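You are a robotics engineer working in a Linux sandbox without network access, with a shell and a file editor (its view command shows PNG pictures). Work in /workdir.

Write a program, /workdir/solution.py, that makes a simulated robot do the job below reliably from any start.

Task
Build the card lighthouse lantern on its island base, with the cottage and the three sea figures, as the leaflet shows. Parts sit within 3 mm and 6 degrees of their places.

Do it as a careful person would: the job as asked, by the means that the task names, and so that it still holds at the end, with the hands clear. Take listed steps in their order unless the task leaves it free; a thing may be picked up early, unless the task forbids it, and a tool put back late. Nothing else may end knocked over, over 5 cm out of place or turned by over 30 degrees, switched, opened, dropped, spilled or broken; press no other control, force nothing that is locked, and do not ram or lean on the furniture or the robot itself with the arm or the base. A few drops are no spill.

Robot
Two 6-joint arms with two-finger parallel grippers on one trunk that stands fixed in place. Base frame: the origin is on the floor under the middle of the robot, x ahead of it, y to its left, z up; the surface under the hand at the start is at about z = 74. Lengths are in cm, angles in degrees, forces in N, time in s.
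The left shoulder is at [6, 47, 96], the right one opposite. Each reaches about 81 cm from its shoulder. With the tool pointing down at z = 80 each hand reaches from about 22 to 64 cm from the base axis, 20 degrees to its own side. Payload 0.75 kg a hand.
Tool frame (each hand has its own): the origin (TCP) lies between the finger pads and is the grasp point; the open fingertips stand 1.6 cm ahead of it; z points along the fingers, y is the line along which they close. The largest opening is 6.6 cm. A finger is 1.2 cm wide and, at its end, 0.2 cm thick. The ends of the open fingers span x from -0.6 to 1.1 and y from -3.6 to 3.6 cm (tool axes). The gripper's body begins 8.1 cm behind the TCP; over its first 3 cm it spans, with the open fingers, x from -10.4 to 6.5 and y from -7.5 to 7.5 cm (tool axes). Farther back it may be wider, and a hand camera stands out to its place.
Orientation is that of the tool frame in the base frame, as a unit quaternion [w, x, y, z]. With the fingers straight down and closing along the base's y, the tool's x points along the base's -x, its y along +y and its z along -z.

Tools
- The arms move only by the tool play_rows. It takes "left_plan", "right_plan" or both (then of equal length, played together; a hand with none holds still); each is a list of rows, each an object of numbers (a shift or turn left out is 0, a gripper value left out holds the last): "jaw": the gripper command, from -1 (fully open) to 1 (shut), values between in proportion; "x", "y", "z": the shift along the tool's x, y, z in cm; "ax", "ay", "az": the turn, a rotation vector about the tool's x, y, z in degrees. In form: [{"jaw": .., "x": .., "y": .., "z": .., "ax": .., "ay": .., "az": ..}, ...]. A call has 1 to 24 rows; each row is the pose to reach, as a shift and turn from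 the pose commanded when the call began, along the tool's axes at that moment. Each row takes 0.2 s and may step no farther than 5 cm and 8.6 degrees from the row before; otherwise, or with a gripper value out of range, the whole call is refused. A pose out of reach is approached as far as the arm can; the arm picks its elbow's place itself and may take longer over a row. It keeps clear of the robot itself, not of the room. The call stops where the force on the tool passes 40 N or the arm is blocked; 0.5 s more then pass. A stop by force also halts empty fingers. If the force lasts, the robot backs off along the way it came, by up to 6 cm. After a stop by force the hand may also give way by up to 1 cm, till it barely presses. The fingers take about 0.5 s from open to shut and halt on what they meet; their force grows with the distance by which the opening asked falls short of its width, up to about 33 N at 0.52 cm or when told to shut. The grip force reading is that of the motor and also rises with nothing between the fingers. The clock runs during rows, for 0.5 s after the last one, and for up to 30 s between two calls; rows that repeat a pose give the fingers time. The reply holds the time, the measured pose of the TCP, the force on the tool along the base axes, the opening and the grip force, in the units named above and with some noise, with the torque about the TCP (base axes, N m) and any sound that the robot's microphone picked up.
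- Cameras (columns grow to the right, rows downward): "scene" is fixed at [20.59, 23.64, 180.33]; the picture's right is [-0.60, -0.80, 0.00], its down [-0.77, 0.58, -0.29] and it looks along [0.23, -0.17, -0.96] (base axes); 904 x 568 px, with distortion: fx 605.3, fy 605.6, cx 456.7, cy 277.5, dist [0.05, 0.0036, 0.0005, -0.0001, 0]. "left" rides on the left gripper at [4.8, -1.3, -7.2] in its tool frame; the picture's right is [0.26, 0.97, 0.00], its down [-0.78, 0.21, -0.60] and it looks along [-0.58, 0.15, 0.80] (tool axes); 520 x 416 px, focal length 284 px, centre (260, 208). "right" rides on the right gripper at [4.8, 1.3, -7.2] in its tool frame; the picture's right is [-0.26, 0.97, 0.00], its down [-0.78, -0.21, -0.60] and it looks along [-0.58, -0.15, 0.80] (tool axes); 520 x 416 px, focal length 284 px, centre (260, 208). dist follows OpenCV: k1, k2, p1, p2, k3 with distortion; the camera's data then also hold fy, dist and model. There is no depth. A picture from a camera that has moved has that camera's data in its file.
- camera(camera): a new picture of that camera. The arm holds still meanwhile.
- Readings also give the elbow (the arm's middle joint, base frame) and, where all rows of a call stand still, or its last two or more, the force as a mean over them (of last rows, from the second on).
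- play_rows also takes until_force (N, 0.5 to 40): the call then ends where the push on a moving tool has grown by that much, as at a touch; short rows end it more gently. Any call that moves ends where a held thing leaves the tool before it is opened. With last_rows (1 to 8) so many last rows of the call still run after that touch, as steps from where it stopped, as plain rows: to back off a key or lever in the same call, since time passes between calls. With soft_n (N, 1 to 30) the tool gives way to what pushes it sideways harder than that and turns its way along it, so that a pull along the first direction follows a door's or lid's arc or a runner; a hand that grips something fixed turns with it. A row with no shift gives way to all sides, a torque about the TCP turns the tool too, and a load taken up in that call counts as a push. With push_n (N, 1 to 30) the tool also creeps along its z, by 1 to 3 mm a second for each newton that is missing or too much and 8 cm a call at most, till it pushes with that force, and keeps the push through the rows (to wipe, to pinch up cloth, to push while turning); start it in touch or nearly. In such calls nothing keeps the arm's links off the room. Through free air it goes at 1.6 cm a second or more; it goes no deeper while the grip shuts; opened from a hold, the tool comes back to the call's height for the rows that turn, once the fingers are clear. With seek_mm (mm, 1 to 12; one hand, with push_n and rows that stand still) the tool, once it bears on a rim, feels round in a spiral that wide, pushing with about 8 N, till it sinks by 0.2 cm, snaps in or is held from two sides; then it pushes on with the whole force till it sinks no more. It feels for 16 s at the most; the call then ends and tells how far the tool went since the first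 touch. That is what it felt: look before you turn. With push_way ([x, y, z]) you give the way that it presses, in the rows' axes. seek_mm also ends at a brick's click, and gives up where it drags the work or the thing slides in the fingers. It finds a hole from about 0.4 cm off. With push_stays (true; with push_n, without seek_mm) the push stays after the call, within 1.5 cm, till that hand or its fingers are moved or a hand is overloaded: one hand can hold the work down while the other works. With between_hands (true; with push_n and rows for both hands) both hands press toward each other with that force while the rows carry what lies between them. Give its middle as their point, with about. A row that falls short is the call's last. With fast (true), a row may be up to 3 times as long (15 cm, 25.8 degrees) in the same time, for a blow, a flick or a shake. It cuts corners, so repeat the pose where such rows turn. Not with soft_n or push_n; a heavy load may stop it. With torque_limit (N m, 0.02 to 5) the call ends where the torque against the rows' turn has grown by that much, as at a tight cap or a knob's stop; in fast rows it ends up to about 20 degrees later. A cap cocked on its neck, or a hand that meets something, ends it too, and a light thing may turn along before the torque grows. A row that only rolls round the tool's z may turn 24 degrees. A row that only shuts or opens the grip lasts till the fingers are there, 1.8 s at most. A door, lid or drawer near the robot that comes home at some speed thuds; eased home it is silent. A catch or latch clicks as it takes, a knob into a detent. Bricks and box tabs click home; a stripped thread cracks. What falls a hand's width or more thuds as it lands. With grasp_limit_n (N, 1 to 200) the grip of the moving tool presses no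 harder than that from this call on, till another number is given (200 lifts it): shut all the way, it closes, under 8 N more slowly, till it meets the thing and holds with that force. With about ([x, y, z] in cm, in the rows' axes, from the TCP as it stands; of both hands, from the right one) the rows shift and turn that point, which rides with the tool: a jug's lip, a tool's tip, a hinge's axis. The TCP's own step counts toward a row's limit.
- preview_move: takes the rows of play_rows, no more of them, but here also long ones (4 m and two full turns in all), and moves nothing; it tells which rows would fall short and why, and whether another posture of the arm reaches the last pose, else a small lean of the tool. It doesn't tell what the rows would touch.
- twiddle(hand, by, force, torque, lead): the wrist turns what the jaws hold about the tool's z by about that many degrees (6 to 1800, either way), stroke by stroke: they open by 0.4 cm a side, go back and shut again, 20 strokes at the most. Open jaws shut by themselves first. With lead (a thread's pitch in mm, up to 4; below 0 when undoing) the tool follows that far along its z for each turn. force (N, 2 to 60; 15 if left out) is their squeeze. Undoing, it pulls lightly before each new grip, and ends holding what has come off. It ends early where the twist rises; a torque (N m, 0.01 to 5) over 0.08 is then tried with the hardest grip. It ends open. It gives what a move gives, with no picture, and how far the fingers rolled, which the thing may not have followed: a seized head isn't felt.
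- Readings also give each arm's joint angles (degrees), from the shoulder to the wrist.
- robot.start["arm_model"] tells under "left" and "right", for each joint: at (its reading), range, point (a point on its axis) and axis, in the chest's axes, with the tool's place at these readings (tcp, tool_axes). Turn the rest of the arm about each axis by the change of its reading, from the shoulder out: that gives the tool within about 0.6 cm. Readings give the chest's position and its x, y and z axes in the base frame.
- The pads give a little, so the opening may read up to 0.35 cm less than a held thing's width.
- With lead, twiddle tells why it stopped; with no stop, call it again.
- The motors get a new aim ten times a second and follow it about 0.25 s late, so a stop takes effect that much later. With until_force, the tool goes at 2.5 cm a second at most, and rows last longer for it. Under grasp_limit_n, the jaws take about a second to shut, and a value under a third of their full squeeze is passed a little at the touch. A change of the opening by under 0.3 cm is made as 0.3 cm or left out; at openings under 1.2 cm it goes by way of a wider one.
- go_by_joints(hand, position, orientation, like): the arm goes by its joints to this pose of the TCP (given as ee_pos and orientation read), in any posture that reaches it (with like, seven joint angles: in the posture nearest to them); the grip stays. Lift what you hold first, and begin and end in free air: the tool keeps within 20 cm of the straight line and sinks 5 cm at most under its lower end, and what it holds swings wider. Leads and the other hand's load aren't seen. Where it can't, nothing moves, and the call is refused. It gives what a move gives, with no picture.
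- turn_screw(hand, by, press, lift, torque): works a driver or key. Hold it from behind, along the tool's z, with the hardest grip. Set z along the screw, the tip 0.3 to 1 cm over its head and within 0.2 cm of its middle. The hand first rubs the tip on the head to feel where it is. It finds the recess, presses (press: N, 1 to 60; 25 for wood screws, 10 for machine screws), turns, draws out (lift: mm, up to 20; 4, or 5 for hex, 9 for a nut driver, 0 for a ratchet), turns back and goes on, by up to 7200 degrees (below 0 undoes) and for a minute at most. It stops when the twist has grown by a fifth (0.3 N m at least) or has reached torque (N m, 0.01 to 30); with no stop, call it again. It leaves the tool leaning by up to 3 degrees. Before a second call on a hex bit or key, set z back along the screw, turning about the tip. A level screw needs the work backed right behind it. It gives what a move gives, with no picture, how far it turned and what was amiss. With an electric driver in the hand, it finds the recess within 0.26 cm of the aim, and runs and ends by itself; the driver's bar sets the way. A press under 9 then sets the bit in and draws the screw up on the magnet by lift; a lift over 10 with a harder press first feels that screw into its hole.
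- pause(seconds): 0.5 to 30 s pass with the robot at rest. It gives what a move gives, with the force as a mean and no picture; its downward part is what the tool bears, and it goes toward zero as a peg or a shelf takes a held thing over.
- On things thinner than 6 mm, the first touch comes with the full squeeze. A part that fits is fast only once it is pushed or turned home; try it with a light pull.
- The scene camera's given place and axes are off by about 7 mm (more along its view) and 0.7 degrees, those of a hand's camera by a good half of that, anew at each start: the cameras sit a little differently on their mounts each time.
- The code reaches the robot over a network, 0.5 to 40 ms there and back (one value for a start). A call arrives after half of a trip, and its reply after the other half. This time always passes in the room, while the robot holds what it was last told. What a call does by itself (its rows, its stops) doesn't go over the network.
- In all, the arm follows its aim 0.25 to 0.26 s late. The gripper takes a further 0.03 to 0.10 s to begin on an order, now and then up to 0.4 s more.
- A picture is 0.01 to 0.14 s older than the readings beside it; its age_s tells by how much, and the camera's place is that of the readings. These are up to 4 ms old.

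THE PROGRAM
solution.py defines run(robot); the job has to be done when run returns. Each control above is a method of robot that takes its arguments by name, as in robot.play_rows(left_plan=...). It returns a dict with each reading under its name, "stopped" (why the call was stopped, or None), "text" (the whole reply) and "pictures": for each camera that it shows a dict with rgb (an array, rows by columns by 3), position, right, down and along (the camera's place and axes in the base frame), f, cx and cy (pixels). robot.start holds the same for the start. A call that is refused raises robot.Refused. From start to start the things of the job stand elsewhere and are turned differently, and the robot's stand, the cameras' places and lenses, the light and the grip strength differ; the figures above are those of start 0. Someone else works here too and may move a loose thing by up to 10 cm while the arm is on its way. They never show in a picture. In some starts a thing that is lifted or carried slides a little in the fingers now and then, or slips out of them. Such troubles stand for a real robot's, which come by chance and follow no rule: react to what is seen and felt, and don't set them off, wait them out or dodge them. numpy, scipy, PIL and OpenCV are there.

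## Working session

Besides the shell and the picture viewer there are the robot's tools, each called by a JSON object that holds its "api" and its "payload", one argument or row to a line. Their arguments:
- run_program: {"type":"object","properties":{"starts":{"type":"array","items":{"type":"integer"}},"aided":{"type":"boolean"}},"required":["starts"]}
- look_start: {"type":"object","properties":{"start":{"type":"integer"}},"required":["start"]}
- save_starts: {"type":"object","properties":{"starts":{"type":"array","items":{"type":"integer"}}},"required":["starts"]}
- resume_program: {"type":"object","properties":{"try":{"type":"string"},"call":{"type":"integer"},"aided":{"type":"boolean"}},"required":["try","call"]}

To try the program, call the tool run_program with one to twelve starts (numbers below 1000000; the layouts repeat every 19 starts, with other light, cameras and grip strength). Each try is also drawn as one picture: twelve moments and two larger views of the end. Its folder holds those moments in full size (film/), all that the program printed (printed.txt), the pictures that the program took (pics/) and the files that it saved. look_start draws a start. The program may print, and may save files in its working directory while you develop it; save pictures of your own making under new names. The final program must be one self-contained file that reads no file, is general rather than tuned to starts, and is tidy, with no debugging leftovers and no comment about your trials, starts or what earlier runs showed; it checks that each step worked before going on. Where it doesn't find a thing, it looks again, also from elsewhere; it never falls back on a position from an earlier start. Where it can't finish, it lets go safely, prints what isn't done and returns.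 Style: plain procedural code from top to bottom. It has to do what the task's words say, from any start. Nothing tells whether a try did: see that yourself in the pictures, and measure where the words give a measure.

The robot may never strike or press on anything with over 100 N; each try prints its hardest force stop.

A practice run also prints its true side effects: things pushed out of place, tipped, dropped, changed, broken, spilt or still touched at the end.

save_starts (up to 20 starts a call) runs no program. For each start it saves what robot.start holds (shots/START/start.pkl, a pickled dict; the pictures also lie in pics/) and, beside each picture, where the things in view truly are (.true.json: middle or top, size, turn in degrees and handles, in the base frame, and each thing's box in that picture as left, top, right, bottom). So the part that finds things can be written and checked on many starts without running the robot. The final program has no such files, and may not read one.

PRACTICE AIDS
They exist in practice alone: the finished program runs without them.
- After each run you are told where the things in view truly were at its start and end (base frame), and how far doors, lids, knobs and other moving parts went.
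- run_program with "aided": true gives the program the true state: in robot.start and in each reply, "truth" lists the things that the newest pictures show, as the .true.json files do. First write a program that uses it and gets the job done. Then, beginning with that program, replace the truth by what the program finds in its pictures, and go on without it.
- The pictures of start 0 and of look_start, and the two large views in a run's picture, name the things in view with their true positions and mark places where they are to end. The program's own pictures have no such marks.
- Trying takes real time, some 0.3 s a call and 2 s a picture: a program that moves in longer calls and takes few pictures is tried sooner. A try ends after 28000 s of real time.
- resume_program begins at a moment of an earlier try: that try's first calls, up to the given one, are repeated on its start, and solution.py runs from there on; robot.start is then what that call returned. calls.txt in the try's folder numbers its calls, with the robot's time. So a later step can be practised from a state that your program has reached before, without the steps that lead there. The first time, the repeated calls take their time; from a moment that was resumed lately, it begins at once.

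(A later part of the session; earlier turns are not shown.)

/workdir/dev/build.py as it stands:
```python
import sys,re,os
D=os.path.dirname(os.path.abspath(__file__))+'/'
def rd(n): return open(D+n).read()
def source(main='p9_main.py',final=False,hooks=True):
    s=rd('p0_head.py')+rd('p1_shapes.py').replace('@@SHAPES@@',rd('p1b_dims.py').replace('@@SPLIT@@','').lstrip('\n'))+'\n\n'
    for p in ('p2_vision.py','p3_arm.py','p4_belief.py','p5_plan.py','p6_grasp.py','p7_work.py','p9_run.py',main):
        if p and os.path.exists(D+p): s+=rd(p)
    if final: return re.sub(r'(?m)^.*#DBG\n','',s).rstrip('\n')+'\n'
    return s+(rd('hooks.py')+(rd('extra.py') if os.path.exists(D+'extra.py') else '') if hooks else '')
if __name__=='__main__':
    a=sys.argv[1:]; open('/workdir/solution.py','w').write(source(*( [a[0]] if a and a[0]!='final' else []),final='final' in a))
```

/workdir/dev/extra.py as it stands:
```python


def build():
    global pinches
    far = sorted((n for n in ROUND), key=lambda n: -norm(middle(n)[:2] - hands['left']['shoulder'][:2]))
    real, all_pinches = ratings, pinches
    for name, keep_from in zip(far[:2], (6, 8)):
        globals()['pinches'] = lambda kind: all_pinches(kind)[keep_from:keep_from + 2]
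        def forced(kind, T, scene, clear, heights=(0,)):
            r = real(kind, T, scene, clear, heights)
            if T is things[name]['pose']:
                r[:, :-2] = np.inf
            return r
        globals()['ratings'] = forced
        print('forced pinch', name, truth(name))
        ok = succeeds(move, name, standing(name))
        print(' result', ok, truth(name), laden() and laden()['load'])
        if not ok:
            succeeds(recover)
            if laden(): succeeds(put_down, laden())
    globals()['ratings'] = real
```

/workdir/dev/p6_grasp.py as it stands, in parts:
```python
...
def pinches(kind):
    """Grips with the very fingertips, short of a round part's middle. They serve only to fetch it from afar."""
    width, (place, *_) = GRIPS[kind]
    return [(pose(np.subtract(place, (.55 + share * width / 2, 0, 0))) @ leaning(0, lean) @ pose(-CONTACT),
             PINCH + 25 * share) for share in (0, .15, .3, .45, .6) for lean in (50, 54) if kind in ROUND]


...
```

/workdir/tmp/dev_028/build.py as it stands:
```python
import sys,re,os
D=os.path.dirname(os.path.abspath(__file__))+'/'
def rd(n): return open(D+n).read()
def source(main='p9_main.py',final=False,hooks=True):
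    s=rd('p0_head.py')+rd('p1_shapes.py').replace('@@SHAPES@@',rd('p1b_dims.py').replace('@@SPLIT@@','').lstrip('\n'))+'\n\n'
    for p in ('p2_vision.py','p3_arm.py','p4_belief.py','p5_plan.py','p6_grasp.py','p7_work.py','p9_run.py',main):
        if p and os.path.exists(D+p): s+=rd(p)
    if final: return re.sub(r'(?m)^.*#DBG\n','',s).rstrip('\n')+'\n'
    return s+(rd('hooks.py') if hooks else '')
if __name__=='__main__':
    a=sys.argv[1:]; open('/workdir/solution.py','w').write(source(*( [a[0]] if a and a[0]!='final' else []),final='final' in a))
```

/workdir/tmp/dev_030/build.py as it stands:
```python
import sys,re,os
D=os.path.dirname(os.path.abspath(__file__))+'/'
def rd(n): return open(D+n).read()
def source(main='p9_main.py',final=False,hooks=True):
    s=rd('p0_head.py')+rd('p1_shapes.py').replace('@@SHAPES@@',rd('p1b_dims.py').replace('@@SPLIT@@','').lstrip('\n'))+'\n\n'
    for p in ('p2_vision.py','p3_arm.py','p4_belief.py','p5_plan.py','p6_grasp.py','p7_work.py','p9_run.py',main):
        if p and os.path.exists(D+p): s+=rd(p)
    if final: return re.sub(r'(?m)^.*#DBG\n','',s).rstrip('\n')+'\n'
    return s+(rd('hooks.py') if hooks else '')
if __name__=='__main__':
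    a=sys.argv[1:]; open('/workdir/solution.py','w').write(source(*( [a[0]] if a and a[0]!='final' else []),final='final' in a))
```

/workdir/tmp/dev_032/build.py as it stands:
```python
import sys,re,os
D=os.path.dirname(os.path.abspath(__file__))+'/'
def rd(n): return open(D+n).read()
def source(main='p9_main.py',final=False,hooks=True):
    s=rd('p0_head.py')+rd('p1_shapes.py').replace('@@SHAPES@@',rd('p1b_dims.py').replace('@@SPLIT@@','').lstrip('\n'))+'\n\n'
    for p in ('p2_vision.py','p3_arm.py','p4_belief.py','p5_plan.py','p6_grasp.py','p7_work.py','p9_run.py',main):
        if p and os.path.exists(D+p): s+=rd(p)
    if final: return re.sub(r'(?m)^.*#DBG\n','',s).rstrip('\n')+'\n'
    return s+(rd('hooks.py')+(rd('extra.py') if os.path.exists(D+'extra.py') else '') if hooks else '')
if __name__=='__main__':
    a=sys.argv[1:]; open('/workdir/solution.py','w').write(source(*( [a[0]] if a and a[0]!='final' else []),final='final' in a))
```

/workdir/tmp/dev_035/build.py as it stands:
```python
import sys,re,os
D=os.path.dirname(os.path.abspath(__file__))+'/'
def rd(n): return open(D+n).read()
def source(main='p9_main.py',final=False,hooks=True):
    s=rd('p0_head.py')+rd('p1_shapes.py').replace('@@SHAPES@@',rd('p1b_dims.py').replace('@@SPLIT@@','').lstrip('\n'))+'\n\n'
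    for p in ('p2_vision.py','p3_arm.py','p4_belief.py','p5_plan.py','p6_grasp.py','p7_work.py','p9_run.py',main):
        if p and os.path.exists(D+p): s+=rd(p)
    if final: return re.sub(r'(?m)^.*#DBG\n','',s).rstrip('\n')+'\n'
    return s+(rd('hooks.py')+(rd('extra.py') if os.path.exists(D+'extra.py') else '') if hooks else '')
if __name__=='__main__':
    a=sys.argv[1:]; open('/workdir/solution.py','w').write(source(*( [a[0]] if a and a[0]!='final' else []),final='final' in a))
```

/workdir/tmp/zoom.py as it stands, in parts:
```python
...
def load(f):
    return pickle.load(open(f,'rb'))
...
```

```bash
cd /workdir; mv dev/extra.py tmp/extra_pinch.py; sed -i 's/for share in (0, .15, .3, .45, .6)/for share in (0, .15, .3, .45)/' dev/p6_grasp.py; grep -n "for share in (0, .15" dev/p6_grasp.py; sed -n '/PLAN glazing/,/TROUBLE/p' runs/038_start159/log.txt | grep -E "seen|dipped|stir|lowered|plumb|in glazing|TEXT|sight.*glazing" | awk '/lowered/{p=1} p' | head -60 | cut -c1-130 | awk '!/stir/ || ++c%4==0'; echo; for f in runs/03[0-8]_start*/log.txt; do s=$(awk '/PLAN glazing/{p=1} /PLAN dome/{p=0} p&&/stir/{c++} END{print c+0}' $f); [ $s -gt 0 ] && echo -n "$(basename $(dirname $f) | sed 's/start//'):$s "; done; echo; grep -l "TROUBLE the glazing" runs/03*/log.txt
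```

```text
65:             PINCH + 25 * share) for share in (0, .15, .3, .45) for lean in (50, 54) if kind in ROUND]
603|839|1090   lowered glazing [-0.09 -0.00 -0.48]
607|843|1114     stir 3 [0.20 0.03 -0.28]
611|846|1132     stir 7 [-0.38 -0.04 -0.33]
615|849|1155     stir 11 [0.29 0.45 -0.24]
617|849|1158   sight left glazing 0.16 43 [-0.09 0.01 -0.05 -0.04 -0.02 -0.11] sd [0.02 0.01 0.01 0.20 0.21 1.42]
617|849|1158   sight right glazing 0.14 20 [0.04 -0.05 -0.03 0.07 0.05 -0.01] sd [0.03 0.04 0.03 0.22 0.23 1.42]
617|849|1158   sight left glazing 0.60 171 [0.09 -0.09 0.52 -1.25 -0.99 3.83] sd [0.36 0.36 0.30 6.00 6.00 6.17]
617|849|1159   sight right glazing 0.68 119 [0.04 0.01 0.03 -0.16 -0.10 0.44] sd [0.05 0.04 0.04 0.38 0.38 3.01]
618|852|1188   lowered glazing [0.02 0.21 -0.68]
622|856|1211     stir 3 [0.13 -0.23 -0.56]
626|859|1227     stir 7 [-0.47 -0.13 -0.60]
630|862|1243     stir 11 [0.11 0.49 -0.53]
630|862|1243   plumb glazing [0.08 0.54 -0.00]
631|862|1248   plumb glazing [0.08 -0.02 -0.00]
631|862|1248   in glazing [0.11 -0.07 -0.47] [-40.97 39.14 57.61 -1.72 49.90 5.48] ([54.6, 4.1, 93.1], 92.0, 2)
636|868|1256   sight left glazing 0.65 192 [0.03 -0.51 0.44 10.90 0.25 -3.17] sd [0.19 0.19 0.15 3.00 3.00 3.00]
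636|868|1256   sight right glazing 0.80 190 [-0.01 0.03 0.08 0.30 -0.31 0.52] sd [0.05 0.04 0.06 0.40 0.87 1.96]
638|871|1258   sight left glazing 0.78 201 [0.04 -0.04 0.00 0.03 0.26 -0.20] sd [0.03 0.03 0.04 0.34 0.63 1.66]
641|876|1262   sight right glazing 0.79 167 [0.08 -0.00 -0.02 0.03 0.21 -0.29] sd [0.06 0.03 0.04 0.28 0.51 1.52]
645|884|1267   sight left glazing 0.76 170 [-0.01 0.02 0.02 0.12 0.16 -0.34] sd [0.06 0.07 0.07 0.25 0.46 1.44]
645|884|1267   sight left glazing 0.75 167 [-0.01 0.00 0.01 0.09 0.15 -0.37] sd [0.04 0.03 0.04 0.22 0.39 1.31]
649|888|1269   sight left glazing 0.66 165 [-0.01 -0.00 -0.01 0.00 0.04 0.06] sd [0.04 0.04 0.05 0.20 0.35 1.21]
649|888|1270   sight left glazing 0.65 166 [-0.00 0.00 -0.00 0.01 0.04 0.03] sd [0.03 0.02 0.03 0.17 0.30 1.10]
663|904|1316   sight left glazing 0.63 216 [0.12 -0.08 0.13 0.25 0.19 1.41] sd [0.19 0.13 0.17 2.52 3.29 2.14]
663|904|1317   sight right glazing 0.68 155 [-0.02 0.04 0.01 -0.10 0.02 -0.04] sd [0.06 0.05 0.05 0.39 0.40 1.79]
663|904|1317   seen glazing [0.21 0.08 -1.69] [-2.11 -2.01 -0.76] ([54.8, 4.1, 97.6], 108.0, 0)
674|917|1329   sight left glazing 0.64 216 [0.03 -0.01 -0.01 0.00 0.10 0.61] sd [0.03 0.02 0.02 0.29 0.30 1.75]
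674|917|1329   sight right glazing 0.74 162 [-0.01 0.03 -0.01 0.09 0.08 0.07] sd [0.04 0.04 0.03 0.29 0.29 1.57]
674|917|1329   seen glazing [-0.01 0.02 0.06] [0.14 -0.10 -0.37] ([54.9, 4.2, 95.8], 108.0, 3)
685|926|1338   dipped glazing [0.09 -0.07 0.01]
686|927|1340   lowered glazing [0.04 -0.08 -0.09]
688|927|1342   sight left glazing 0.67 141 [0.03 -0.00 -0.01 0.10 0.06 -0.02] sd [0.02 0.01 0.01 0.21 0.21 1.53]
688|927|1343   sight right glazing 0.80 100 [-0.03 0.02 0.00 0.04 -0.02 0.03] sd [0.03 0.04 0.03 0.23 0.23 1.48]
688|927|1343   plumb glazing [-0.05 -0.13 -0.00]
689|930|1365   plumb glazing [-0.06 -0.11 -0.00]
690|930|1375   plumb glazing [0.03 0.03 -0.00]
690|930|1375   in glazing [0.11 0.08 -0.10] [-44.81 33.51 72.05 21.28 32.75 -28.72] ([54.8, 4.2, 92.5], 108.0, 0)
695|935|1382   sight left glazing 0.81 182 [-0.10 -0.07 0.09 0.08 -0.09 1.12] sd [0.19 0.19 0.15 3.00 3.01 3.01]
695|935|1383   sight right glazing 0.70 141 [-0.03 0.02 -0.00 0.25 0.07 -0.15] sd [0.06 0.04 0.05 0.42 0.42 1.81]
718|971|1410   sight left glazing 0.54 130 [0.00 0.04 0.07 0.04 0.06 0.32] sd [0.06 0.07 0.07 0.20 0.24 1.78]
720|971|1412   sight left glazing 0.56 125 [-0.01 0.02 0.05 0.01 0.03 0.30] sd [0.04 0.03 0.04 0.17 0.20 1.57]
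720|971|1412   sight right glazing 0.65 117 [0.02 -0.00 -0.02 0.09 -0.01 -0.03] sd [0.04 0.04 0.04 0.16 0.17 1.43]

030_58:6 030_64:29 030_70:1 030_72:1 032_155:1 032_160:1 032_161:12 032_162:1 032_164:1 032_171:3 033_153:1 033_156:5 033_166:1 035_201:2 035_202:1 035_207:7 035_209:22 038_159:33 038_218:12 
runs/030_start62/log.txt
runs/032_start168/log.txt
runs/038_start159/log.txt
runs/039_start200/log.txt
```

```bash
cd /workdir; ls dev/extra.py 2>/dev/null; python dev/build.py final; python tmp/undef.py; awk 'length>120' solution.py; grep -c -i -E "truth|#DBG|note\(|open\(|pickle" solution.py; cp solution.py tmp/final_040.py; cp -r dev tmp/dev_040; wc solution.py
```

```text
unused run
0
 2149 13059 99183 solution.py
```

{"api": "run_program", "payload": {
  "starts": [220,221,222,223,224,225,226,227,228,229],
  "aided": false
}}

```text
start 220: the program ran to its end; ended at 1079 s after 816 calls; force stops 0; side effects: none; picture: runs/040_start220/film.png
truly, at the start (base frame, cm): widest tower drum middle [48.7, 26.2, 76.5], turned -29.0 degrees; wide tower drum middle [31.3, 31.3, 76.5], turned -104.0 degrees; medium tower drum middle [59.7, 33.3, 76.3], turned -116.0 degrees; narrow tower drum middle [31.5, 22.5, 76.5], turned -90.0 degrees; narrowest tower drum middle [28.8, 10.7, 76.5], turned -77.0 degrees; tower gallery middle [31.3, 40.8, 75.0], turned -49.0 degrees; battery tea light middle [57.2, 9.9, 76.4], turned -26.0 degrees; lantern glazing middle [50.1, 37.7, 76.5], turned -124.0 degrees; lantern dome middle [40.1, 41.5, 75.9], turned 48.0 degrees; cottage gable middle [55.5, -16.0, 78.5], turned -90.0 degrees; cottage gable middle [55.5, -25.5, 78.5], turned -90.0 degrees; cottage wall middle [48.0, -15.4, 76.9],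 turned -90.0 degrees; cottage wall middle [48.0, -25.4, 76.9], turned -90.0 degrees; cottage roof middle [29.8, -9.2, 77.4], turned 14.0 degrees; whale figure middle [40.0, -16.2, 77.2], turned -90.0 degrees; seahorse figure middle [40.0, -25.5, 78.1], turned -90.0 degrees
truly, at the end (base frame, cm): widest tower drum middle [49.8, 9.2, 78.1], turned -33.0 degrees; wide tower drum middle [49.8, 9.2, 80.7], turned 27.0 degrees; medium tower drum middle [49.7, 9.2, 83.3], turned -166.0 degrees; narrow tower drum middle [49.8, 9.2, 85.9], turned 57.0 degrees; narrowest tower drum middle [49.8, 9.1, 88.5], turned 67.0 degrees; tower gallery middle [49.8, 9.1, 90.5], turned 67.0 degrees; battery tea light middle [49.8, 9.1, 92.0], turned -2.0 degrees; lantern glazing middle [49.9, 9.1, 92.5], turned 98.0 degrees; lantern dome middle [49.9, 9.1, 95.8], turned 120.0 degrees; cottage gable middle [50.0, 0.7, 79.1], turned 180.0 degrees; cottage wall middle [48.0, -2.1, 78.5], turned -90.0 degrees; cottage wall middle [51.9, -2.1, 78.5], turned 90.0 degrees; cottage roof middle [50.0, -2.2, 82.6], turned -90.0 degrees; whale figure middle [43.0, 10.5, 77.8], turned -90.0 degrees; seahorse figure middle [43.0, 3.0, 78.7], turned -90.0 degrees; boat figure middle [42.9, -4.6, 78.7], turned -90.0 degrees
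Lighthouse, cottage and figures are in place.

start 221: the program ran to its end; ended at 1136 s after 856 calls; force stops 0; side effects: none; picture: runs/040_start221/film.png
truly, at the start (base frame, cm): widest tower drum middle [46.2, 17.7, 76.5], turned -76.0 degrees; wide tower drum middle [33.3, 7.9, 76.5], turned -169.0 degrees; medium tower drum middle [48.1, 7.3, 76.5], turned 39.0 degrees; narrow tower drum middle [43.2, 32.8, 75.6], turned 78.0 degrees; narrowest tower drum middle [34.4, 27.5, 75.6], turned -61.0 degrees; tower gallery middle [55.2, 27.3, 75.0], turned -59.0 degrees; battery tea light middle [62.8, -23.5, 76.4], turned 55.0 degrees; lantern glazing middle [67.3, 18.3, 76.0], turned 90.0 degrees; lantern dome middle [30.7, -4.2, 76.4], turned 62.0 degrees; cottage gable middle [60.5, -31.0, 78.5], turned -90.0 degrees; cottage gable middle [60.5, -40.5, 78.5], turned -90.0 degrees; cottage wall middle [53.0, -30.4, 76.9], turned -90.0 degrees; cottage wall middle [53.0, -40.4, 76.9], turned -90.0 degrees; cottage roof middle [40.6, -14.4, 77.4], turned -90.0 degrees; whale figure middle [45.0, -31.2, 77.2], turned -90.0 degrees; seahorse figure middle [45.0, -40.5, 78.1], turned -90.0 degrees
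truly, at the end (base frame, cm): widest tower drum middle [54.8, -5.7, 78.1], turned 37.0 degrees; wide tower drum middle [54.8, -5.7, 80.7], turned 142.0 degrees; medium tower drum middle [54.8, -5.7, 83.3], turned 37.0 degrees; narrow tower drum middle [54.8, -5.7, 85.9], turned -58.0 degrees; narrowest tower drum middle [54.8, -5.6, 88.5], turned -178.0 degrees; tower gallery middle [54.8, -5.6, 90.5], turned -167.0 degrees; battery tea light middle [54.8, -5.6, 92.0], turned 21.0 degrees; lantern glazing middle [54.8, -5.7, 92.5], turned 103.0 degrees; lantern dome middle [54.7, -5.7, 95.8], turned -77.0 degrees; cottage gable middle [55.0, -19.9, 79.1], turned 180.0 degrees; cottage gable middle [54.9, -14.4, 79.1], turned 179.0 degrees; cottage wall middle [53.0, -17.1, 78.5], turned -90.0 degrees; cottage wall middle [56.9, -17.2, 78.5], turned -90.0 degrees; cottage roof middle [55.0, -17.1, 82.6], turned 91.0 degrees; whale figure middle [48.0, -4.4, 77.8], turned -90.0 degrees; seahorse figure middle [48.0, -11.9, 78.7], turned -90.0 degrees
Setback: the drum1 is not where it was
Lighthouse, cottage and figures are in place.

start 222: the program ran to its end; ended at 1143 s after 866 calls; force stops 0; side effects: none; picture: runs/040_start222/film.png
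truly, at the start (base frame, cm): widest tower drum middle [59.8, 18.0, 76.5], turned -90.0 degrees; wide tower drum middle [47.4, 36.4, 75.6], turned 60.0 degrees; medium tower drum middle [51.2, 15.9, 76.5], turned 19.0 degrees; narrow tower drum middle [30.9, 12.6, 76.2], turned -108.0 degrees; narrowest tower drum middle [65.2, 36.8, 75.6], turned 144.0 degrees; tower gallery middle [31.5, 29.2, 75.8], turned -90.0 degrees; battery tea light middle [67.0, 26.0, 75.2], turned -83.0 degrees; lantern glazing middle [40.5, 27.1, 76.9], turned 29.0 degrees; lantern dome middle [52.0, 24.3, 76.8], turned -117.0 degrees; cottage gable middle [60.5, -21.0, 78.5], turned -90.0 degrees; cottage gable middle [60.5, -30.5, 78.5], turned -90.0 degrees; cottage wall middle [53.0, -20.4, 76.9], turned -90.0 degrees; cottage wall middle [53.0, -30.4, 76.9], turned -90.0 degrees; cottage roof middle [37.9, 2.8, 77.4], turned -23.0 degrees; whale figure middle [45.0, -21.1, 77.2], turned -90.0 degrees; seahorse figure middle [45.0, -30.5, 78.1], turned -90.0 degrees
truly, at the end (base frame, cm): widest tower drum middle [54.7, 4.3, 78.1], turned -70.0 degrees; wide tower drum middle [54.7, 4.3, 80.7], turned 149.0 degrees; medium tower drum middle [54.8, 4.3, 83.3], turned 81.0 degrees; narrow tower drum middle [54.8, 4.3, 85.9], turned 28.0 degrees; narrowest tower drum middle [54.8, 4.3, 88.5], turned 147.0 degrees; tower gallery middle [54.8, 4.3, 90.5], turned 32.0 degrees; battery tea light middle [54.8, 4.3, 92.0], turned 154.0 degrees; lantern glazing middle [54.8, 4.3, 92.5], turned 135.0 degrees; lantern dome middle [54.8, 4.3, 95.8], turned -38.0 degrees; cottage gable middle [55.0, -9.8, 79.1], turned 180.0 degrees; cottage gable middle [55.0, -4.3, 79.1], turned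 180.0 degrees; cottage wall middle [53.1, -7.0, 78.5], turned -90.0 degrees; cottage wall middle [57.0, -7.1, 78.5], turned 90.0 degrees; cottage roof middle [55.0, -7.0, 82.6], turned -90.0 degrees; whale figure middle [48.0, 5.6, 77.8], turned -90.0 degrees; seahorse figure middle [48.0, -2.0, 78.7], turned -90.0 degrees
Setback: the light cannot be reached
Lighthouse, cottage and figures are in place.

start 223: the program ran to its end; ended at 1044 s after 805 calls; force stops 0; side effects: none; picture: runs/040_start223/film.png
truly, at the start (base frame, cm): widest tower drum middle [60.1, 16.2, 76.5], turned 164.0 degrees; wide tower drum middle [54.5, 39.8, 75.6], turned 10.0 degrees; medium tower drum middle [41.5, 37.1, 75.6], turned 4.0 degrees; narrow tower drum middle [40.5, 6.6, 76.5], turned 151.0 degrees; narrowest tower drum middle [71.8, 30.3, 75.6], turned 115.0 degrees; tower gallery middle [31.6, 37.3, 75.0], turned -112.0 degrees; battery tea light middle [53.0, 15.9, 76.4], turned -40.0 degrees; lantern glazing middle [52.8, 24.7, 76.9], turned 101.0 degrees; lantern dome middle [43.2, 19.7, 76.8], turned -100.0 degrees; cottage gable middle [60.5, -21.0, 78.5], turned -90.0 degrees; cottage gable middle [60.5, -30.5, 78.5], turned -90.0 degrees; cottage wall middle [53.0, -20.4, 76.9], turned -90.0 degrees; cottage wall middle [53.0, -30.4, 76.9], turned -90.0 degrees; cottage roof middle [35.9, -10.5, 77.4], turned -120.0 degrees; whale figure middle [45.0, -21.1, 77.2], turned -90.0 degrees; seahorse figure middle [45.0, -30.5, 78.1], turned -90.0 degrees
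truly, at the end (base frame, cm): widest tower drum middle [54.8, 4.2, 78.1], turned 147.0 degrees; wide tower drum middle [54.8, 4.2, 80.7], turned 81.0 degrees; medium tower drum middle [54.8, 4.2, 83.3], turned 136.0 degrees; narrow tower drum middle [54.8, 4.3, 85.9], turned -120.0 degrees; narrowest tower drum middle [54.8, 4.2, 88.5], turned 34.0 degrees; tower gallery middle [54.8, 4.2, 90.5], turned 23.0 degrees; battery tea light middle [54.8, 4.3, 92.0], turned -106.0 degrees; lantern glazing middle [54.7, 4.3, 92.5], turned -177.0 degrees; lantern dome middle [54.7, 4.3, 95.8], turned 134.0 degrees; cottage gable middle [55.0, -9.9, 79.1], turned 180.0 degrees; cottage gable middle [55.0, -4.4, 79.1], turned 180.0 degrees; cottage wall middle [53.0, -7.1, 78.5], turned -90.0 degrees; cottage wall middle [57.0, -7.1, 78.5], turned 90.0 degrees; cottage roof middle [55.0, -7.2, 82.6], turned 90.0 degrees; whale figure middle [48.0, 5.5, 77.8], turned -90.0 degrees; seahorse figure middle [47.9, -2.0, 78.7], turned -90.0 degrees
Setback: the drum5 is not where it was
Lighthouse, cottage and figures are in place.

start 224: the program ran to its end; ended at 1089 s after 835 calls; force stops 0; side effects: none; picture: runs/040_start224/film.png
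truly, at the start (base frame, cm): widest tower drum middle [59.8, 18.0, 76.5], turned -90.0 degrees; wide tower drum middle [57.4, 38.5, 75.6], turned -95.0 degrees; medium tower drum middle [52.1, 28.7, 76.5], turned 24.0 degrees; narrow tower drum middle [33.0, 17.0, 76.5], turned 57.0 degrees; narrowest tower drum middle [52.0, 17.5, 76.5], turned -90.0 degrees; tower gallery middle [39.2, 25.3, 75.9], turned -69.0 degrees; battery tea light middle [29.9, -15.1, 75.5], turned 91.0 degrees; lantern glazing middle [49.4, 38.5, 76.0], turned 127.0 degrees; lantern dome middle [44.2, 17.5, 76.8], turned -90.0 degrees; cottage gable middle [60.5, -21.0, 78.5], turned -90.0 degrees; cottage gable middle [60.5, -30.5, 78.5], turned -90.0 degrees; cottage wall middle [53.0, -20.4, 76.9], turned -90.0 degrees; cottage wall middle [53.0, -30.4, 76.9], turned -90.0 degrees; cottage roof middle [35.9, 0.4, 77.4], turned -126.0 degrees; whale figure middle [45.0, -21.2, 77.2], turned -90.0 degrees; seahorse figure middle [45.0, -30.5, 78.1], turned -90.0 degrees
truly, at the end (base frame, cm): widest tower drum middle [54.8, 4.2, 78.1], turned -134.0 degrees; wide tower drum middle [54.8, 4.2, 80.7], turned 147.0 degrees; medium tower drum middle [54.8, 4.2, 83.3], turned -108.0 degrees; narrow tower drum middle [54.8, 4.3, 85.9], turned -59.0 degrees; narrowest tower drum middle [54.8, 4.3, 88.5], turned -174.0 degrees; tower gallery middle [54.8, 4.3, 90.5], turned 159.0 degrees; battery tea light middle [54.8, 4.3, 92.0], turned 106.0 degrees; lantern glazing middle [54.8, 4.2, 92.5], turned -34.0 degrees; lantern dome middle [54.8, 4.1, 95.8], turned 147.0 degrees; cottage gable middle [55.0, -9.9, 79.1], turned 179.0 degrees; cottage gable middle [55.0, -4.4, 79.1], turned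 179.0 degrees; cottage wall middle [53.0, -7.1, 78.5], turned -90.0 degrees; cottage wall middle [57.0, -7.2, 78.5], turned 90.0 degrees; cottage roof middle [55.0, -7.3, 82.6], turned -90.0 degrees; whale figure middle [48.0, 5.5, 77.8], turned -90.0 degrees; seahorse figure middle [48.0, -2.0, 78.7], turned -90.0 degrees
Setback: the right hand was stopped: stopped in row 22 (right hand): the held thing left the tool; the commanded pose is now the measured one
Lighthouse, cottage and figures are in place.

start 225: the program ran to its end; ended at 1080 s after 812 calls; force stops 0; side effects: none; picture: runs/040_start225/film.png
truly, at the start (base frame, cm): widest tower drum middle [42.1, 38.9, 75.6], turned -94.0 degrees; wide tower drum middle [69.2, 34.3, 75.6], turned 56.0 degrees; medium tower drum middle [60.7, 17.6, 76.5], turned -35.0 degrees; narrow tower drum middle [40.9, 18.0, 76.5], turned -176.0 degrees; narrowest tower drum middle [52.0, 17.5, 76.5], turned -90.0 degrees; tower gallery middle [35.0, 28.2, 75.9], turned -170.0 degrees; battery tea light middle [34.6, 16.4, 76.4], turned -84.0 degrees; lantern glazing middle [46.5, 24.8, 76.9], turned -117.0 degrees; lantern dome middle [30.6, 9.6, 76.3], turned 102.0 degrees; cottage gable middle [60.5, -21.0, 78.5], turned -90.0 degrees; cottage gable middle [60.5, -30.5, 78.5], turned -90.0 degrees; cottage wall middle [53.0, -20.4, 76.9], turned -90.0 degrees; cottage wall middle [53.0, -30.4, 76.9], turned -90.0 degrees; cottage roof middle [36.8, -0.1, 77.4], turned 83.0 degrees; whale figure middle [45.0, -21.2, 77.2], turned -90.0 degrees; seahorse figure middle [45.0, -30.5, 78.1], turned -90.0 degrees
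truly, at the end (base frame, cm): widest tower drum middle [54.8, 4.3, 78.1], turned 39.0 degrees; wide tower drum middle [54.8, 4.3, 80.7], turned 21.0 degrees; medium tower drum middle [54.8, 4.2, 83.3], turned -24.0 degrees; narrow tower drum middle [54.8, 4.2, 85.9], turned -59.0 degrees; narrowest tower drum middle [54.8, 4.3, 88.5], turned -35.0 degrees; tower gallery middle [54.8, 4.3, 90.5], turned 21.0 degrees; battery tea light middle [54.8, 4.3, 92.0], turned 34.0 degrees; lantern glazing middle [54.7, 4.4, 92.5], turned -8.0 degrees; lantern dome middle [54.8, 4.3, 95.8], turned -128.0 degrees; cottage gable middle [54.9, -9.9, 79.1], turned 179.0 degrees; cottage gable middle [55.0, -4.4, 79.1], turned 179.0 degrees; cottage wall middle [53.0, -7.1, 78.5], turned -91.0 degrees; cottage wall middle [57.0, -7.2, 78.5], turned 89.0 degrees; cottage roof middle [55.0, -7.2, 82.6], turned 89.0 degrees; whale figure middle [48.0, 5.6, 77.8], turned -90.0 degrees; seahorse figure middle [48.0, -1.9, 78.7], turned -90.0 degrees
Setback: the drum3 is not where it was
Lighthouse, cottage and figures are in place.

start 226: the program ran to its end; ended at 1090 s after 876 calls; force stops 0; side effects: none; picture: runs/040_start226/film.png
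truly, at the start (base frame, cm): widest tower drum middle [59.8, 18.0, 76.5], turned -90.0 degrees; wide tower drum middle [32.2, 10.4, 76.5], turned 85.0 degrees; medium tower drum middle [44.4, 18.5, 76.5], turned -69.0 degrees; narrow tower drum middle [36.5, 17.5, 76.5], turned -90.0 degrees; narrowest tower drum middle [61.4, 29.8, 76.5], turned 46.0 degrees; tower gallery middle [36.0, 31.4, 75.8], turned 70.0 degrees; battery tea light middle [33.7, -15.0, 76.4], turned 53.0 degrees; lantern glazing middle [40.5, 39.1, 76.0], turned 86.0 degrees; lantern dome middle [51.3, 33.1, 76.0], turned -87.0 degrees; cottage gable middle [60.5, -21.0, 78.5], turned -90.0 degrees; cottage gable middle [60.5, -30.5, 78.5], turned -90.0 degrees; cottage wall middle [53.0, -20.4, 76.9], turned -90.0 degrees; cottage wall middle [53.0, -30.4, 76.9], turned -90.0 degrees; cottage roof middle [32.8, -2.9, 76.9], turned -90.0 degrees; whale figure middle [45.0, -21.2, 77.2], turned -90.0 degrees; seahorse figure middle [45.0, -30.5, 78.1], turned -90.0 degrees
truly, at the end (base frame, cm): widest tower drum middle [54.8, 4.2, 78.1], turned -76.0 degrees; wide tower drum middle [54.7, 4.2, 80.7], turned -139.0 degrees; medium tower drum middle [54.7, 4.3, 83.3], turned 32.0 degrees; narrow tower drum middle [54.7, 4.3, 85.9], turned 25.0 degrees; narrowest tower drum middle [54.7, 4.3, 88.5], turned 73.0 degrees; tower gallery middle [54.7, 4.3, 90.5], turned -62.0 degrees; battery tea light middle [54.7, 4.2, 92.0], turned 65.0 degrees; lantern glazing middle [54.7, 4.3, 92.5], turned -155.0 degrees; lantern dome middle [54.7, 4.3, 95.8], turned 126.0 degrees; cottage gable middle [54.9, -9.9, 79.1], turned -180.0 degrees; cottage gable middle [55.0, -4.4, 79.1], turned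 180.0 degrees; cottage wall middle [52.9, -7.1, 78.5], turned -91.0 degrees; cottage wall middle [56.9, -7.1, 78.5], turned -91.0 degrees; cottage roof middle [54.9, -7.1, 82.6], turned -91.0 degrees; whale figure middle [48.0, 5.5, 77.8], turned -90.0 degrees; seahorse figure middle [47.9, -2.0, 78.7], turned -90.0 degrees
Lighthouse, cottage and figures are in place.

start 227: the program ran to its end; ended at 1113 s after 845 calls; force stops 0; side effects: none; picture: runs/040_start227/film.png
truly, at the start (base frame, cm): widest tower drum middle [54.8, 18.0, 76.5], turned -90.0 degrees; wide tower drum middle [30.9, 37.9, 75.6], turned -42.0 degrees; medium tower drum middle [59.9, 34.6, 75.6], turned 28.0 degrees; narrow tower drum middle [28.1, 22.0, 76.5], turned 140.0 degrees; narrowest tower drum middle [40.2, 27.4, 76.5], turned -47.0 degrees; tower gallery middle [51.2, 39.9, 75.0], turned 163.0 degrees; battery tea light middle [54.0, 26.7, 76.4], turned 114.0 degrees; lantern glazing middle [47.3, 27.0, 76.9], turned -90.0 degrees; lantern dome middle [31.0, -0.1, 76.8], turned 128.0 degrees; cottage gable middle [55.5, -21.0, 78.5], turned -90.0 degrees; cottage gable middle [55.5, -30.5, 78.5], turned -90.0 degrees; cottage wall middle [48.0, -20.4, 76.9], turned -90.0 degrees; cottage wall middle [48.0, -30.4, 76.9], turned -90.0 degrees; cottage roof middle [33.4, -12.4, 77.4], turned -55.0 degrees; whale figure middle [40.0, -21.1, 77.2], turned -90.0 degrees; seahorse figure middle [40.0, -30.5, 78.1], turned -90.0 degrees
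truly, at the end (base frame, cm): widest tower drum middle [49.8, 4.2, 78.1], turned -119.0 degrees; wide tower drum middle [49.7, 4.2, 80.7], turned 94.0 degrees; medium tower drum middle [49.8, 4.2, 83.3], turned -14.0 degrees; narrow tower drum middle [49.7, 4.2, 85.9], turned 28.0 degrees; narrowest tower drum middle [49.7, 4.2, 88.5], turned -177.0 degrees; tower gallery middle [49.7, 4.2, 90.5], turned -1.0 degrees; battery tea light middle [49.6, 4.1, 92.0], turned -4.0 degrees; lantern glazing middle [49.7, 4.2, 92.5], turned 122.0 degrees; lantern dome middle [49.8, 4.1, 95.8], turned 57.0 degrees; cottage gable middle [50.0, -9.9, 79.1], turned -179.0 degrees; cottage gable middle [49.9, -4.4, 79.1], turned -180.0 degrees; cottage wall middle [48.0, -7.1, 78.5], turned 90.0 degrees; cottage wall middle [52.0, -7.1, 78.5], turned 90.0 degrees; cottage roof middle [50.0, -7.2, 82.6], turned 90.0 degrees; whale figure middle [43.0, 5.6, 77.8], turned -90.0 degrees; seahorse figure middle [43.0, -1.9, 78.7], turned -90.0 degrees
Setback: the roof is not where it was
Lighthouse, cottage and figures are in place.

start 228: the program ran to its end; ended at 1120 s after 855 calls; force stops 0; side effects: none; picture: runs/040_start228/film.png
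truly, at the start (base frame, cm): widest tower drum middle [59.7, 20.5, 76.5], turned 91.0 degrees; wide tower drum middle [41.6, 32.8, 76.5], turned -122.0 degrees; medium tower drum middle [66.2, 30.6, 76.1], turned 91.0 degrees; narrow tower drum middle [33.2, 15.8, 76.5], turned 128.0 degrees; narrowest tower drum middle [63.6, 42.7, 75.6], turned 69.0 degrees; tower gallery middle [30.5, 30.7, 75.5], turned 175.0 degrees; battery tea light middle [59.0, 35.7, 76.4], turned -156.0 degrees; lantern glazing middle [35.8, 42.7, 76.0], turned -170.0 degrees; lantern dome middle [46.8, 21.0, 76.8], turned -16.0 degrees; cottage gable middle [60.5, -16.0, 78.5], turned -90.0 degrees; cottage gable middle [60.5, -25.5, 78.5], turned -90.0 degrees; cottage wall middle [53.0, -15.4, 76.9], turned -90.0 degrees; cottage wall middle [53.0, -25.4, 76.9], turned -90.0 degrees; cottage roof middle [39.2, -4.4, 77.4], turned 32.0 degrees; whale figure middle [45.0, -16.1, 77.2], turned -90.0 degrees; seahorse figure middle [45.0, -25.5, 78.1], turned -90.0 degrees
truly, at the end (base frame, cm): widest tower drum middle [54.7, 9.2, 78.1], turned 72.0 degrees; wide tower drum middle [54.8, 9.2, 80.7], turned -16.0 degrees; medium tower drum middle [54.8, 9.2, 83.3], turned 86.0 degrees; narrow tower drum middle [54.7, 9.2, 85.9], turned -18.0 degrees; narrowest tower drum middle [54.7, 9.1, 88.5], turned 55.0 degrees; tower gallery middle [54.7, 9.1, 90.5], turned -18.0 degrees; battery tea light middle [54.7, 9.1, 92.0], turned -77.0 degrees; lantern glazing middle [54.7, 9.2, 92.5], turned 1.0 degrees; lantern dome middle [54.7, 9.2, 95.8], turned 92.0 degrees; cottage gable middle [54.9, -4.9, 79.1], turned 180.0 degrees; cottage gable middle [54.9, 0.6, 79.1], turned 180.0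 degrees; cottage wall middle [52.9, -2.1, 78.5], turned -90.0 degrees; cottage wall middle [56.9, -2.1, 78.5], turned -90.0 degrees; cottage roof middle [54.9, -2.1, 82.6], turned -90.0 degrees; whale figure middle [48.0, 10.5, 77.8], turned -90.0 degrees; seahorse figure middle [47.9, 3.0, 78.7], turned -90.0 degrees
Setback: the drum3 is not where it was
Lighthouse, cottage and figures are in place.

start 229: the program ran to its end; ended at 1064 s after 878 calls; force stops 0; side effects: none; picture: runs/040_start229/film.png
truly, at the start (base frame, cm): widest tower drum middle [64.9, 26.9, 76.3], turned -93.0 degrees; wide tower drum middle [35.5, 36.1, 75.6], turned -45.0 degrees; medium tower drum middle [63.5, 40.3, 75.6], turned -3.0 degrees; narrow tower drum middle [45.5, 17.3, 76.5], turned 94.0 degrees; narrowest tower drum middle [52.0, 17.5, 76.5], turned -90.0 degrees; tower gallery middle [39.2, 25.2, 75.9], turned 18.0 degrees; battery tea light middle [59.8, 16.3, 76.4], turned -135.0 degrees; lantern glazing middle [52.0, 36.6, 76.0], turned 145.0 degrees; lantern dome middle [30.2, 8.9, 76.0], turned -12.0 degrees; cottage gable middle [60.5, -21.0, 78.5], turned -90.0 degrees; cottage gable middle [60.5, -30.5, 78.5], turned -90.0 degrees; cottage wall middle [53.0, -20.4, 76.9], turned -90.0 degrees; cottage wall middle [53.0, -30.4, 76.9], turned -90.0 degrees; cottage roof middle [35.1, -8.7, 77.4], turned 98.0 degrees; whale figure middle [45.0, -21.2, 77.2], turned -90.0 degrees; seahorse figure middle [45.0, -30.5, 78.1], turned -90.0 degrees
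truly, at the end (base frame, cm): widest tower drum middle [54.7, 4.3, 78.1], turned -96.0 degrees; wide tower drum middle [54.7, 4.3, 80.7], turned 105.0 degrees; medium tower drum middle [54.7, 4.3, 83.3], turned -2.0 degrees; narrow tower drum middle [54.7, 4.2, 85.9], turned -161.0 degrees; narrowest tower drum middle [54.7, 4.2, 88.5], turned -12.0 degrees; tower gallery middle [54.7, 4.2, 90.5], turned -117.0 degrees; battery tea light middle [54.7, 4.2, 92.0], turned -113.0 degrees; lantern glazing middle [54.7, 4.2, 92.5], turned 4.0 degrees; lantern dome middle [54.7, 4.2, 95.8], turned 125.0 degrees; cottage gable middle [55.0, -9.9, 79.1], turned -179.0 degrees; cottage gable middle [54.9, -4.4, 79.1], turned -179.0 degrees; cottage wall middle [53.0, -7.2, 78.5], turned -90.0 degrees; cottage wall middle [56.9, -7.1, 78.5], turned -89.0 degrees; cottage roof middle [55.0, -7.1, 82.6], turned 90.0 degrees; whale figure middle [47.9, 5.4, 77.8], turned -90.0 degrees; seahorse figure middle [47.9, -1.9, 78.7], turned -90.0 degrees
Lighthouse, cottage and figures are in place.
```

```bash
cd /workdir; cmp solution.py runs/040_start229/solution.py && echo same; ls runs/040_start224/film; grep -n -i -E "stop|left the" runs/040_start224/calls.txt | head -3; python - <<'E'
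import cv2,glob,json,numpy as np
shift={0:(0,5),8:(0,5),4:(-5,-5),6:(-5,-5),11:(-5,5),12:(0,-10),18:(-5,0)}
tiles=[]
for s in range(220,230):
    dx,dy=shift.get(s%19,(0,0)); P=np.array([49+dx,-7.5+dy,79.5])
    fs=sorted(glob.glob(f'runs/040_start{s}/pics/*_*.png'),key=lambda f:int(f.split('/')[-1].split('_')[0]))
    best=None
    for f in fs[-4:]:
        j=json.load(open(f[:-3]+'json')); d=P-np.array(j['position'])
        z=d@j['along']; u=j['cx']+j['f']*(d@j['right'])/z; v=j['cy']+j['f']*(d@j['down'])/z
        im=cv2.imread(f); r=int(j['f']*8/z)
        im=cv2.copyMakeBorder(im,400,400,400,400,cv2.BORDER_CONSTANT)
        c=im[int(v)+400-r:int(v)+400+r,int(u)+400-r:int(u)+400+r]
        if c.size==0: c=np.zeros((9,9,3),'u1')
        c=np.ascontiguousarray(cv2.resize(c,(190,190),interpolation=cv2.INTER_CUBIC)[::-1,::-1])
        cv2.putText(c,f"{s} {f.split('/')[-1][:-4]}",(2,12),0,.42,(0,255,255),1,cv2.LINE_AA); tiles.append(c)
cv2.imwrite('tmp/a.png',np.vstack([np.hstack(tiles[k:k+8]) for k in range(0,40,8)]))
E
```

```text
same
00_0s.png
01_68s.png
02_98s.png
03_139s.png
04_199s.png
05_274s.png
06_341s.png
07_476s.png
08_661s.png
09_859s.png
10_953s.png
11_1089s.png
```

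View /workdir/tmp/a.png

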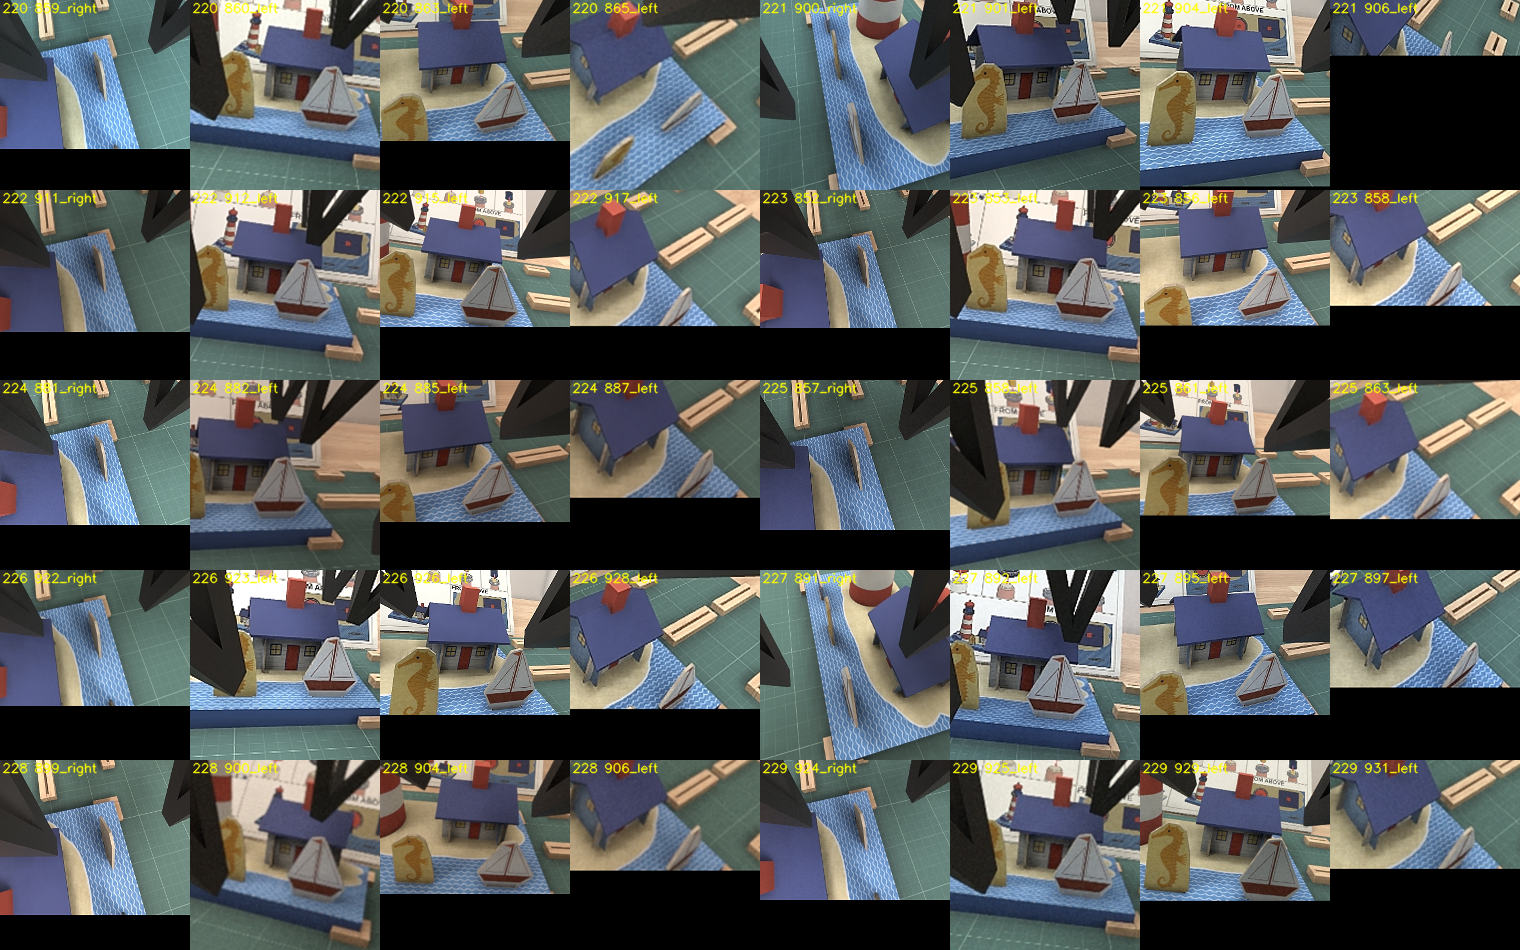

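View /workdir/runs/040_start224/film.png

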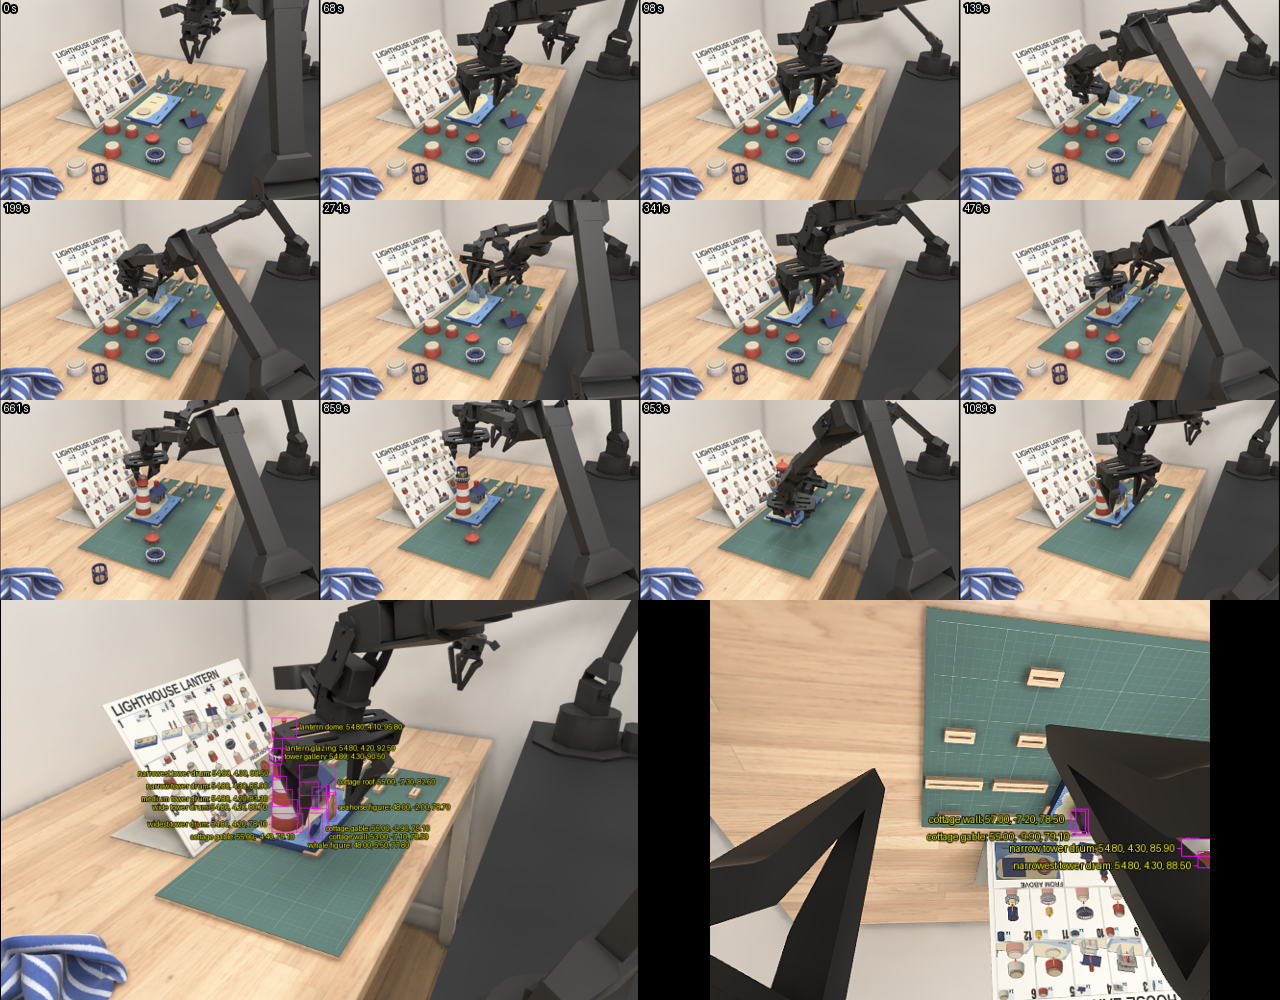

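```bash
cd /workdir && cmp solution.py tmp/final_040.py && echo identical && python -m py_compile solution.py && echo compiles && wc -l solution.py && grep -nE "truth|open\(|pickle|imwrite|np\.save|np\.load" solution.py | head
```

```text
identical
compiles
2149 solution.py
```

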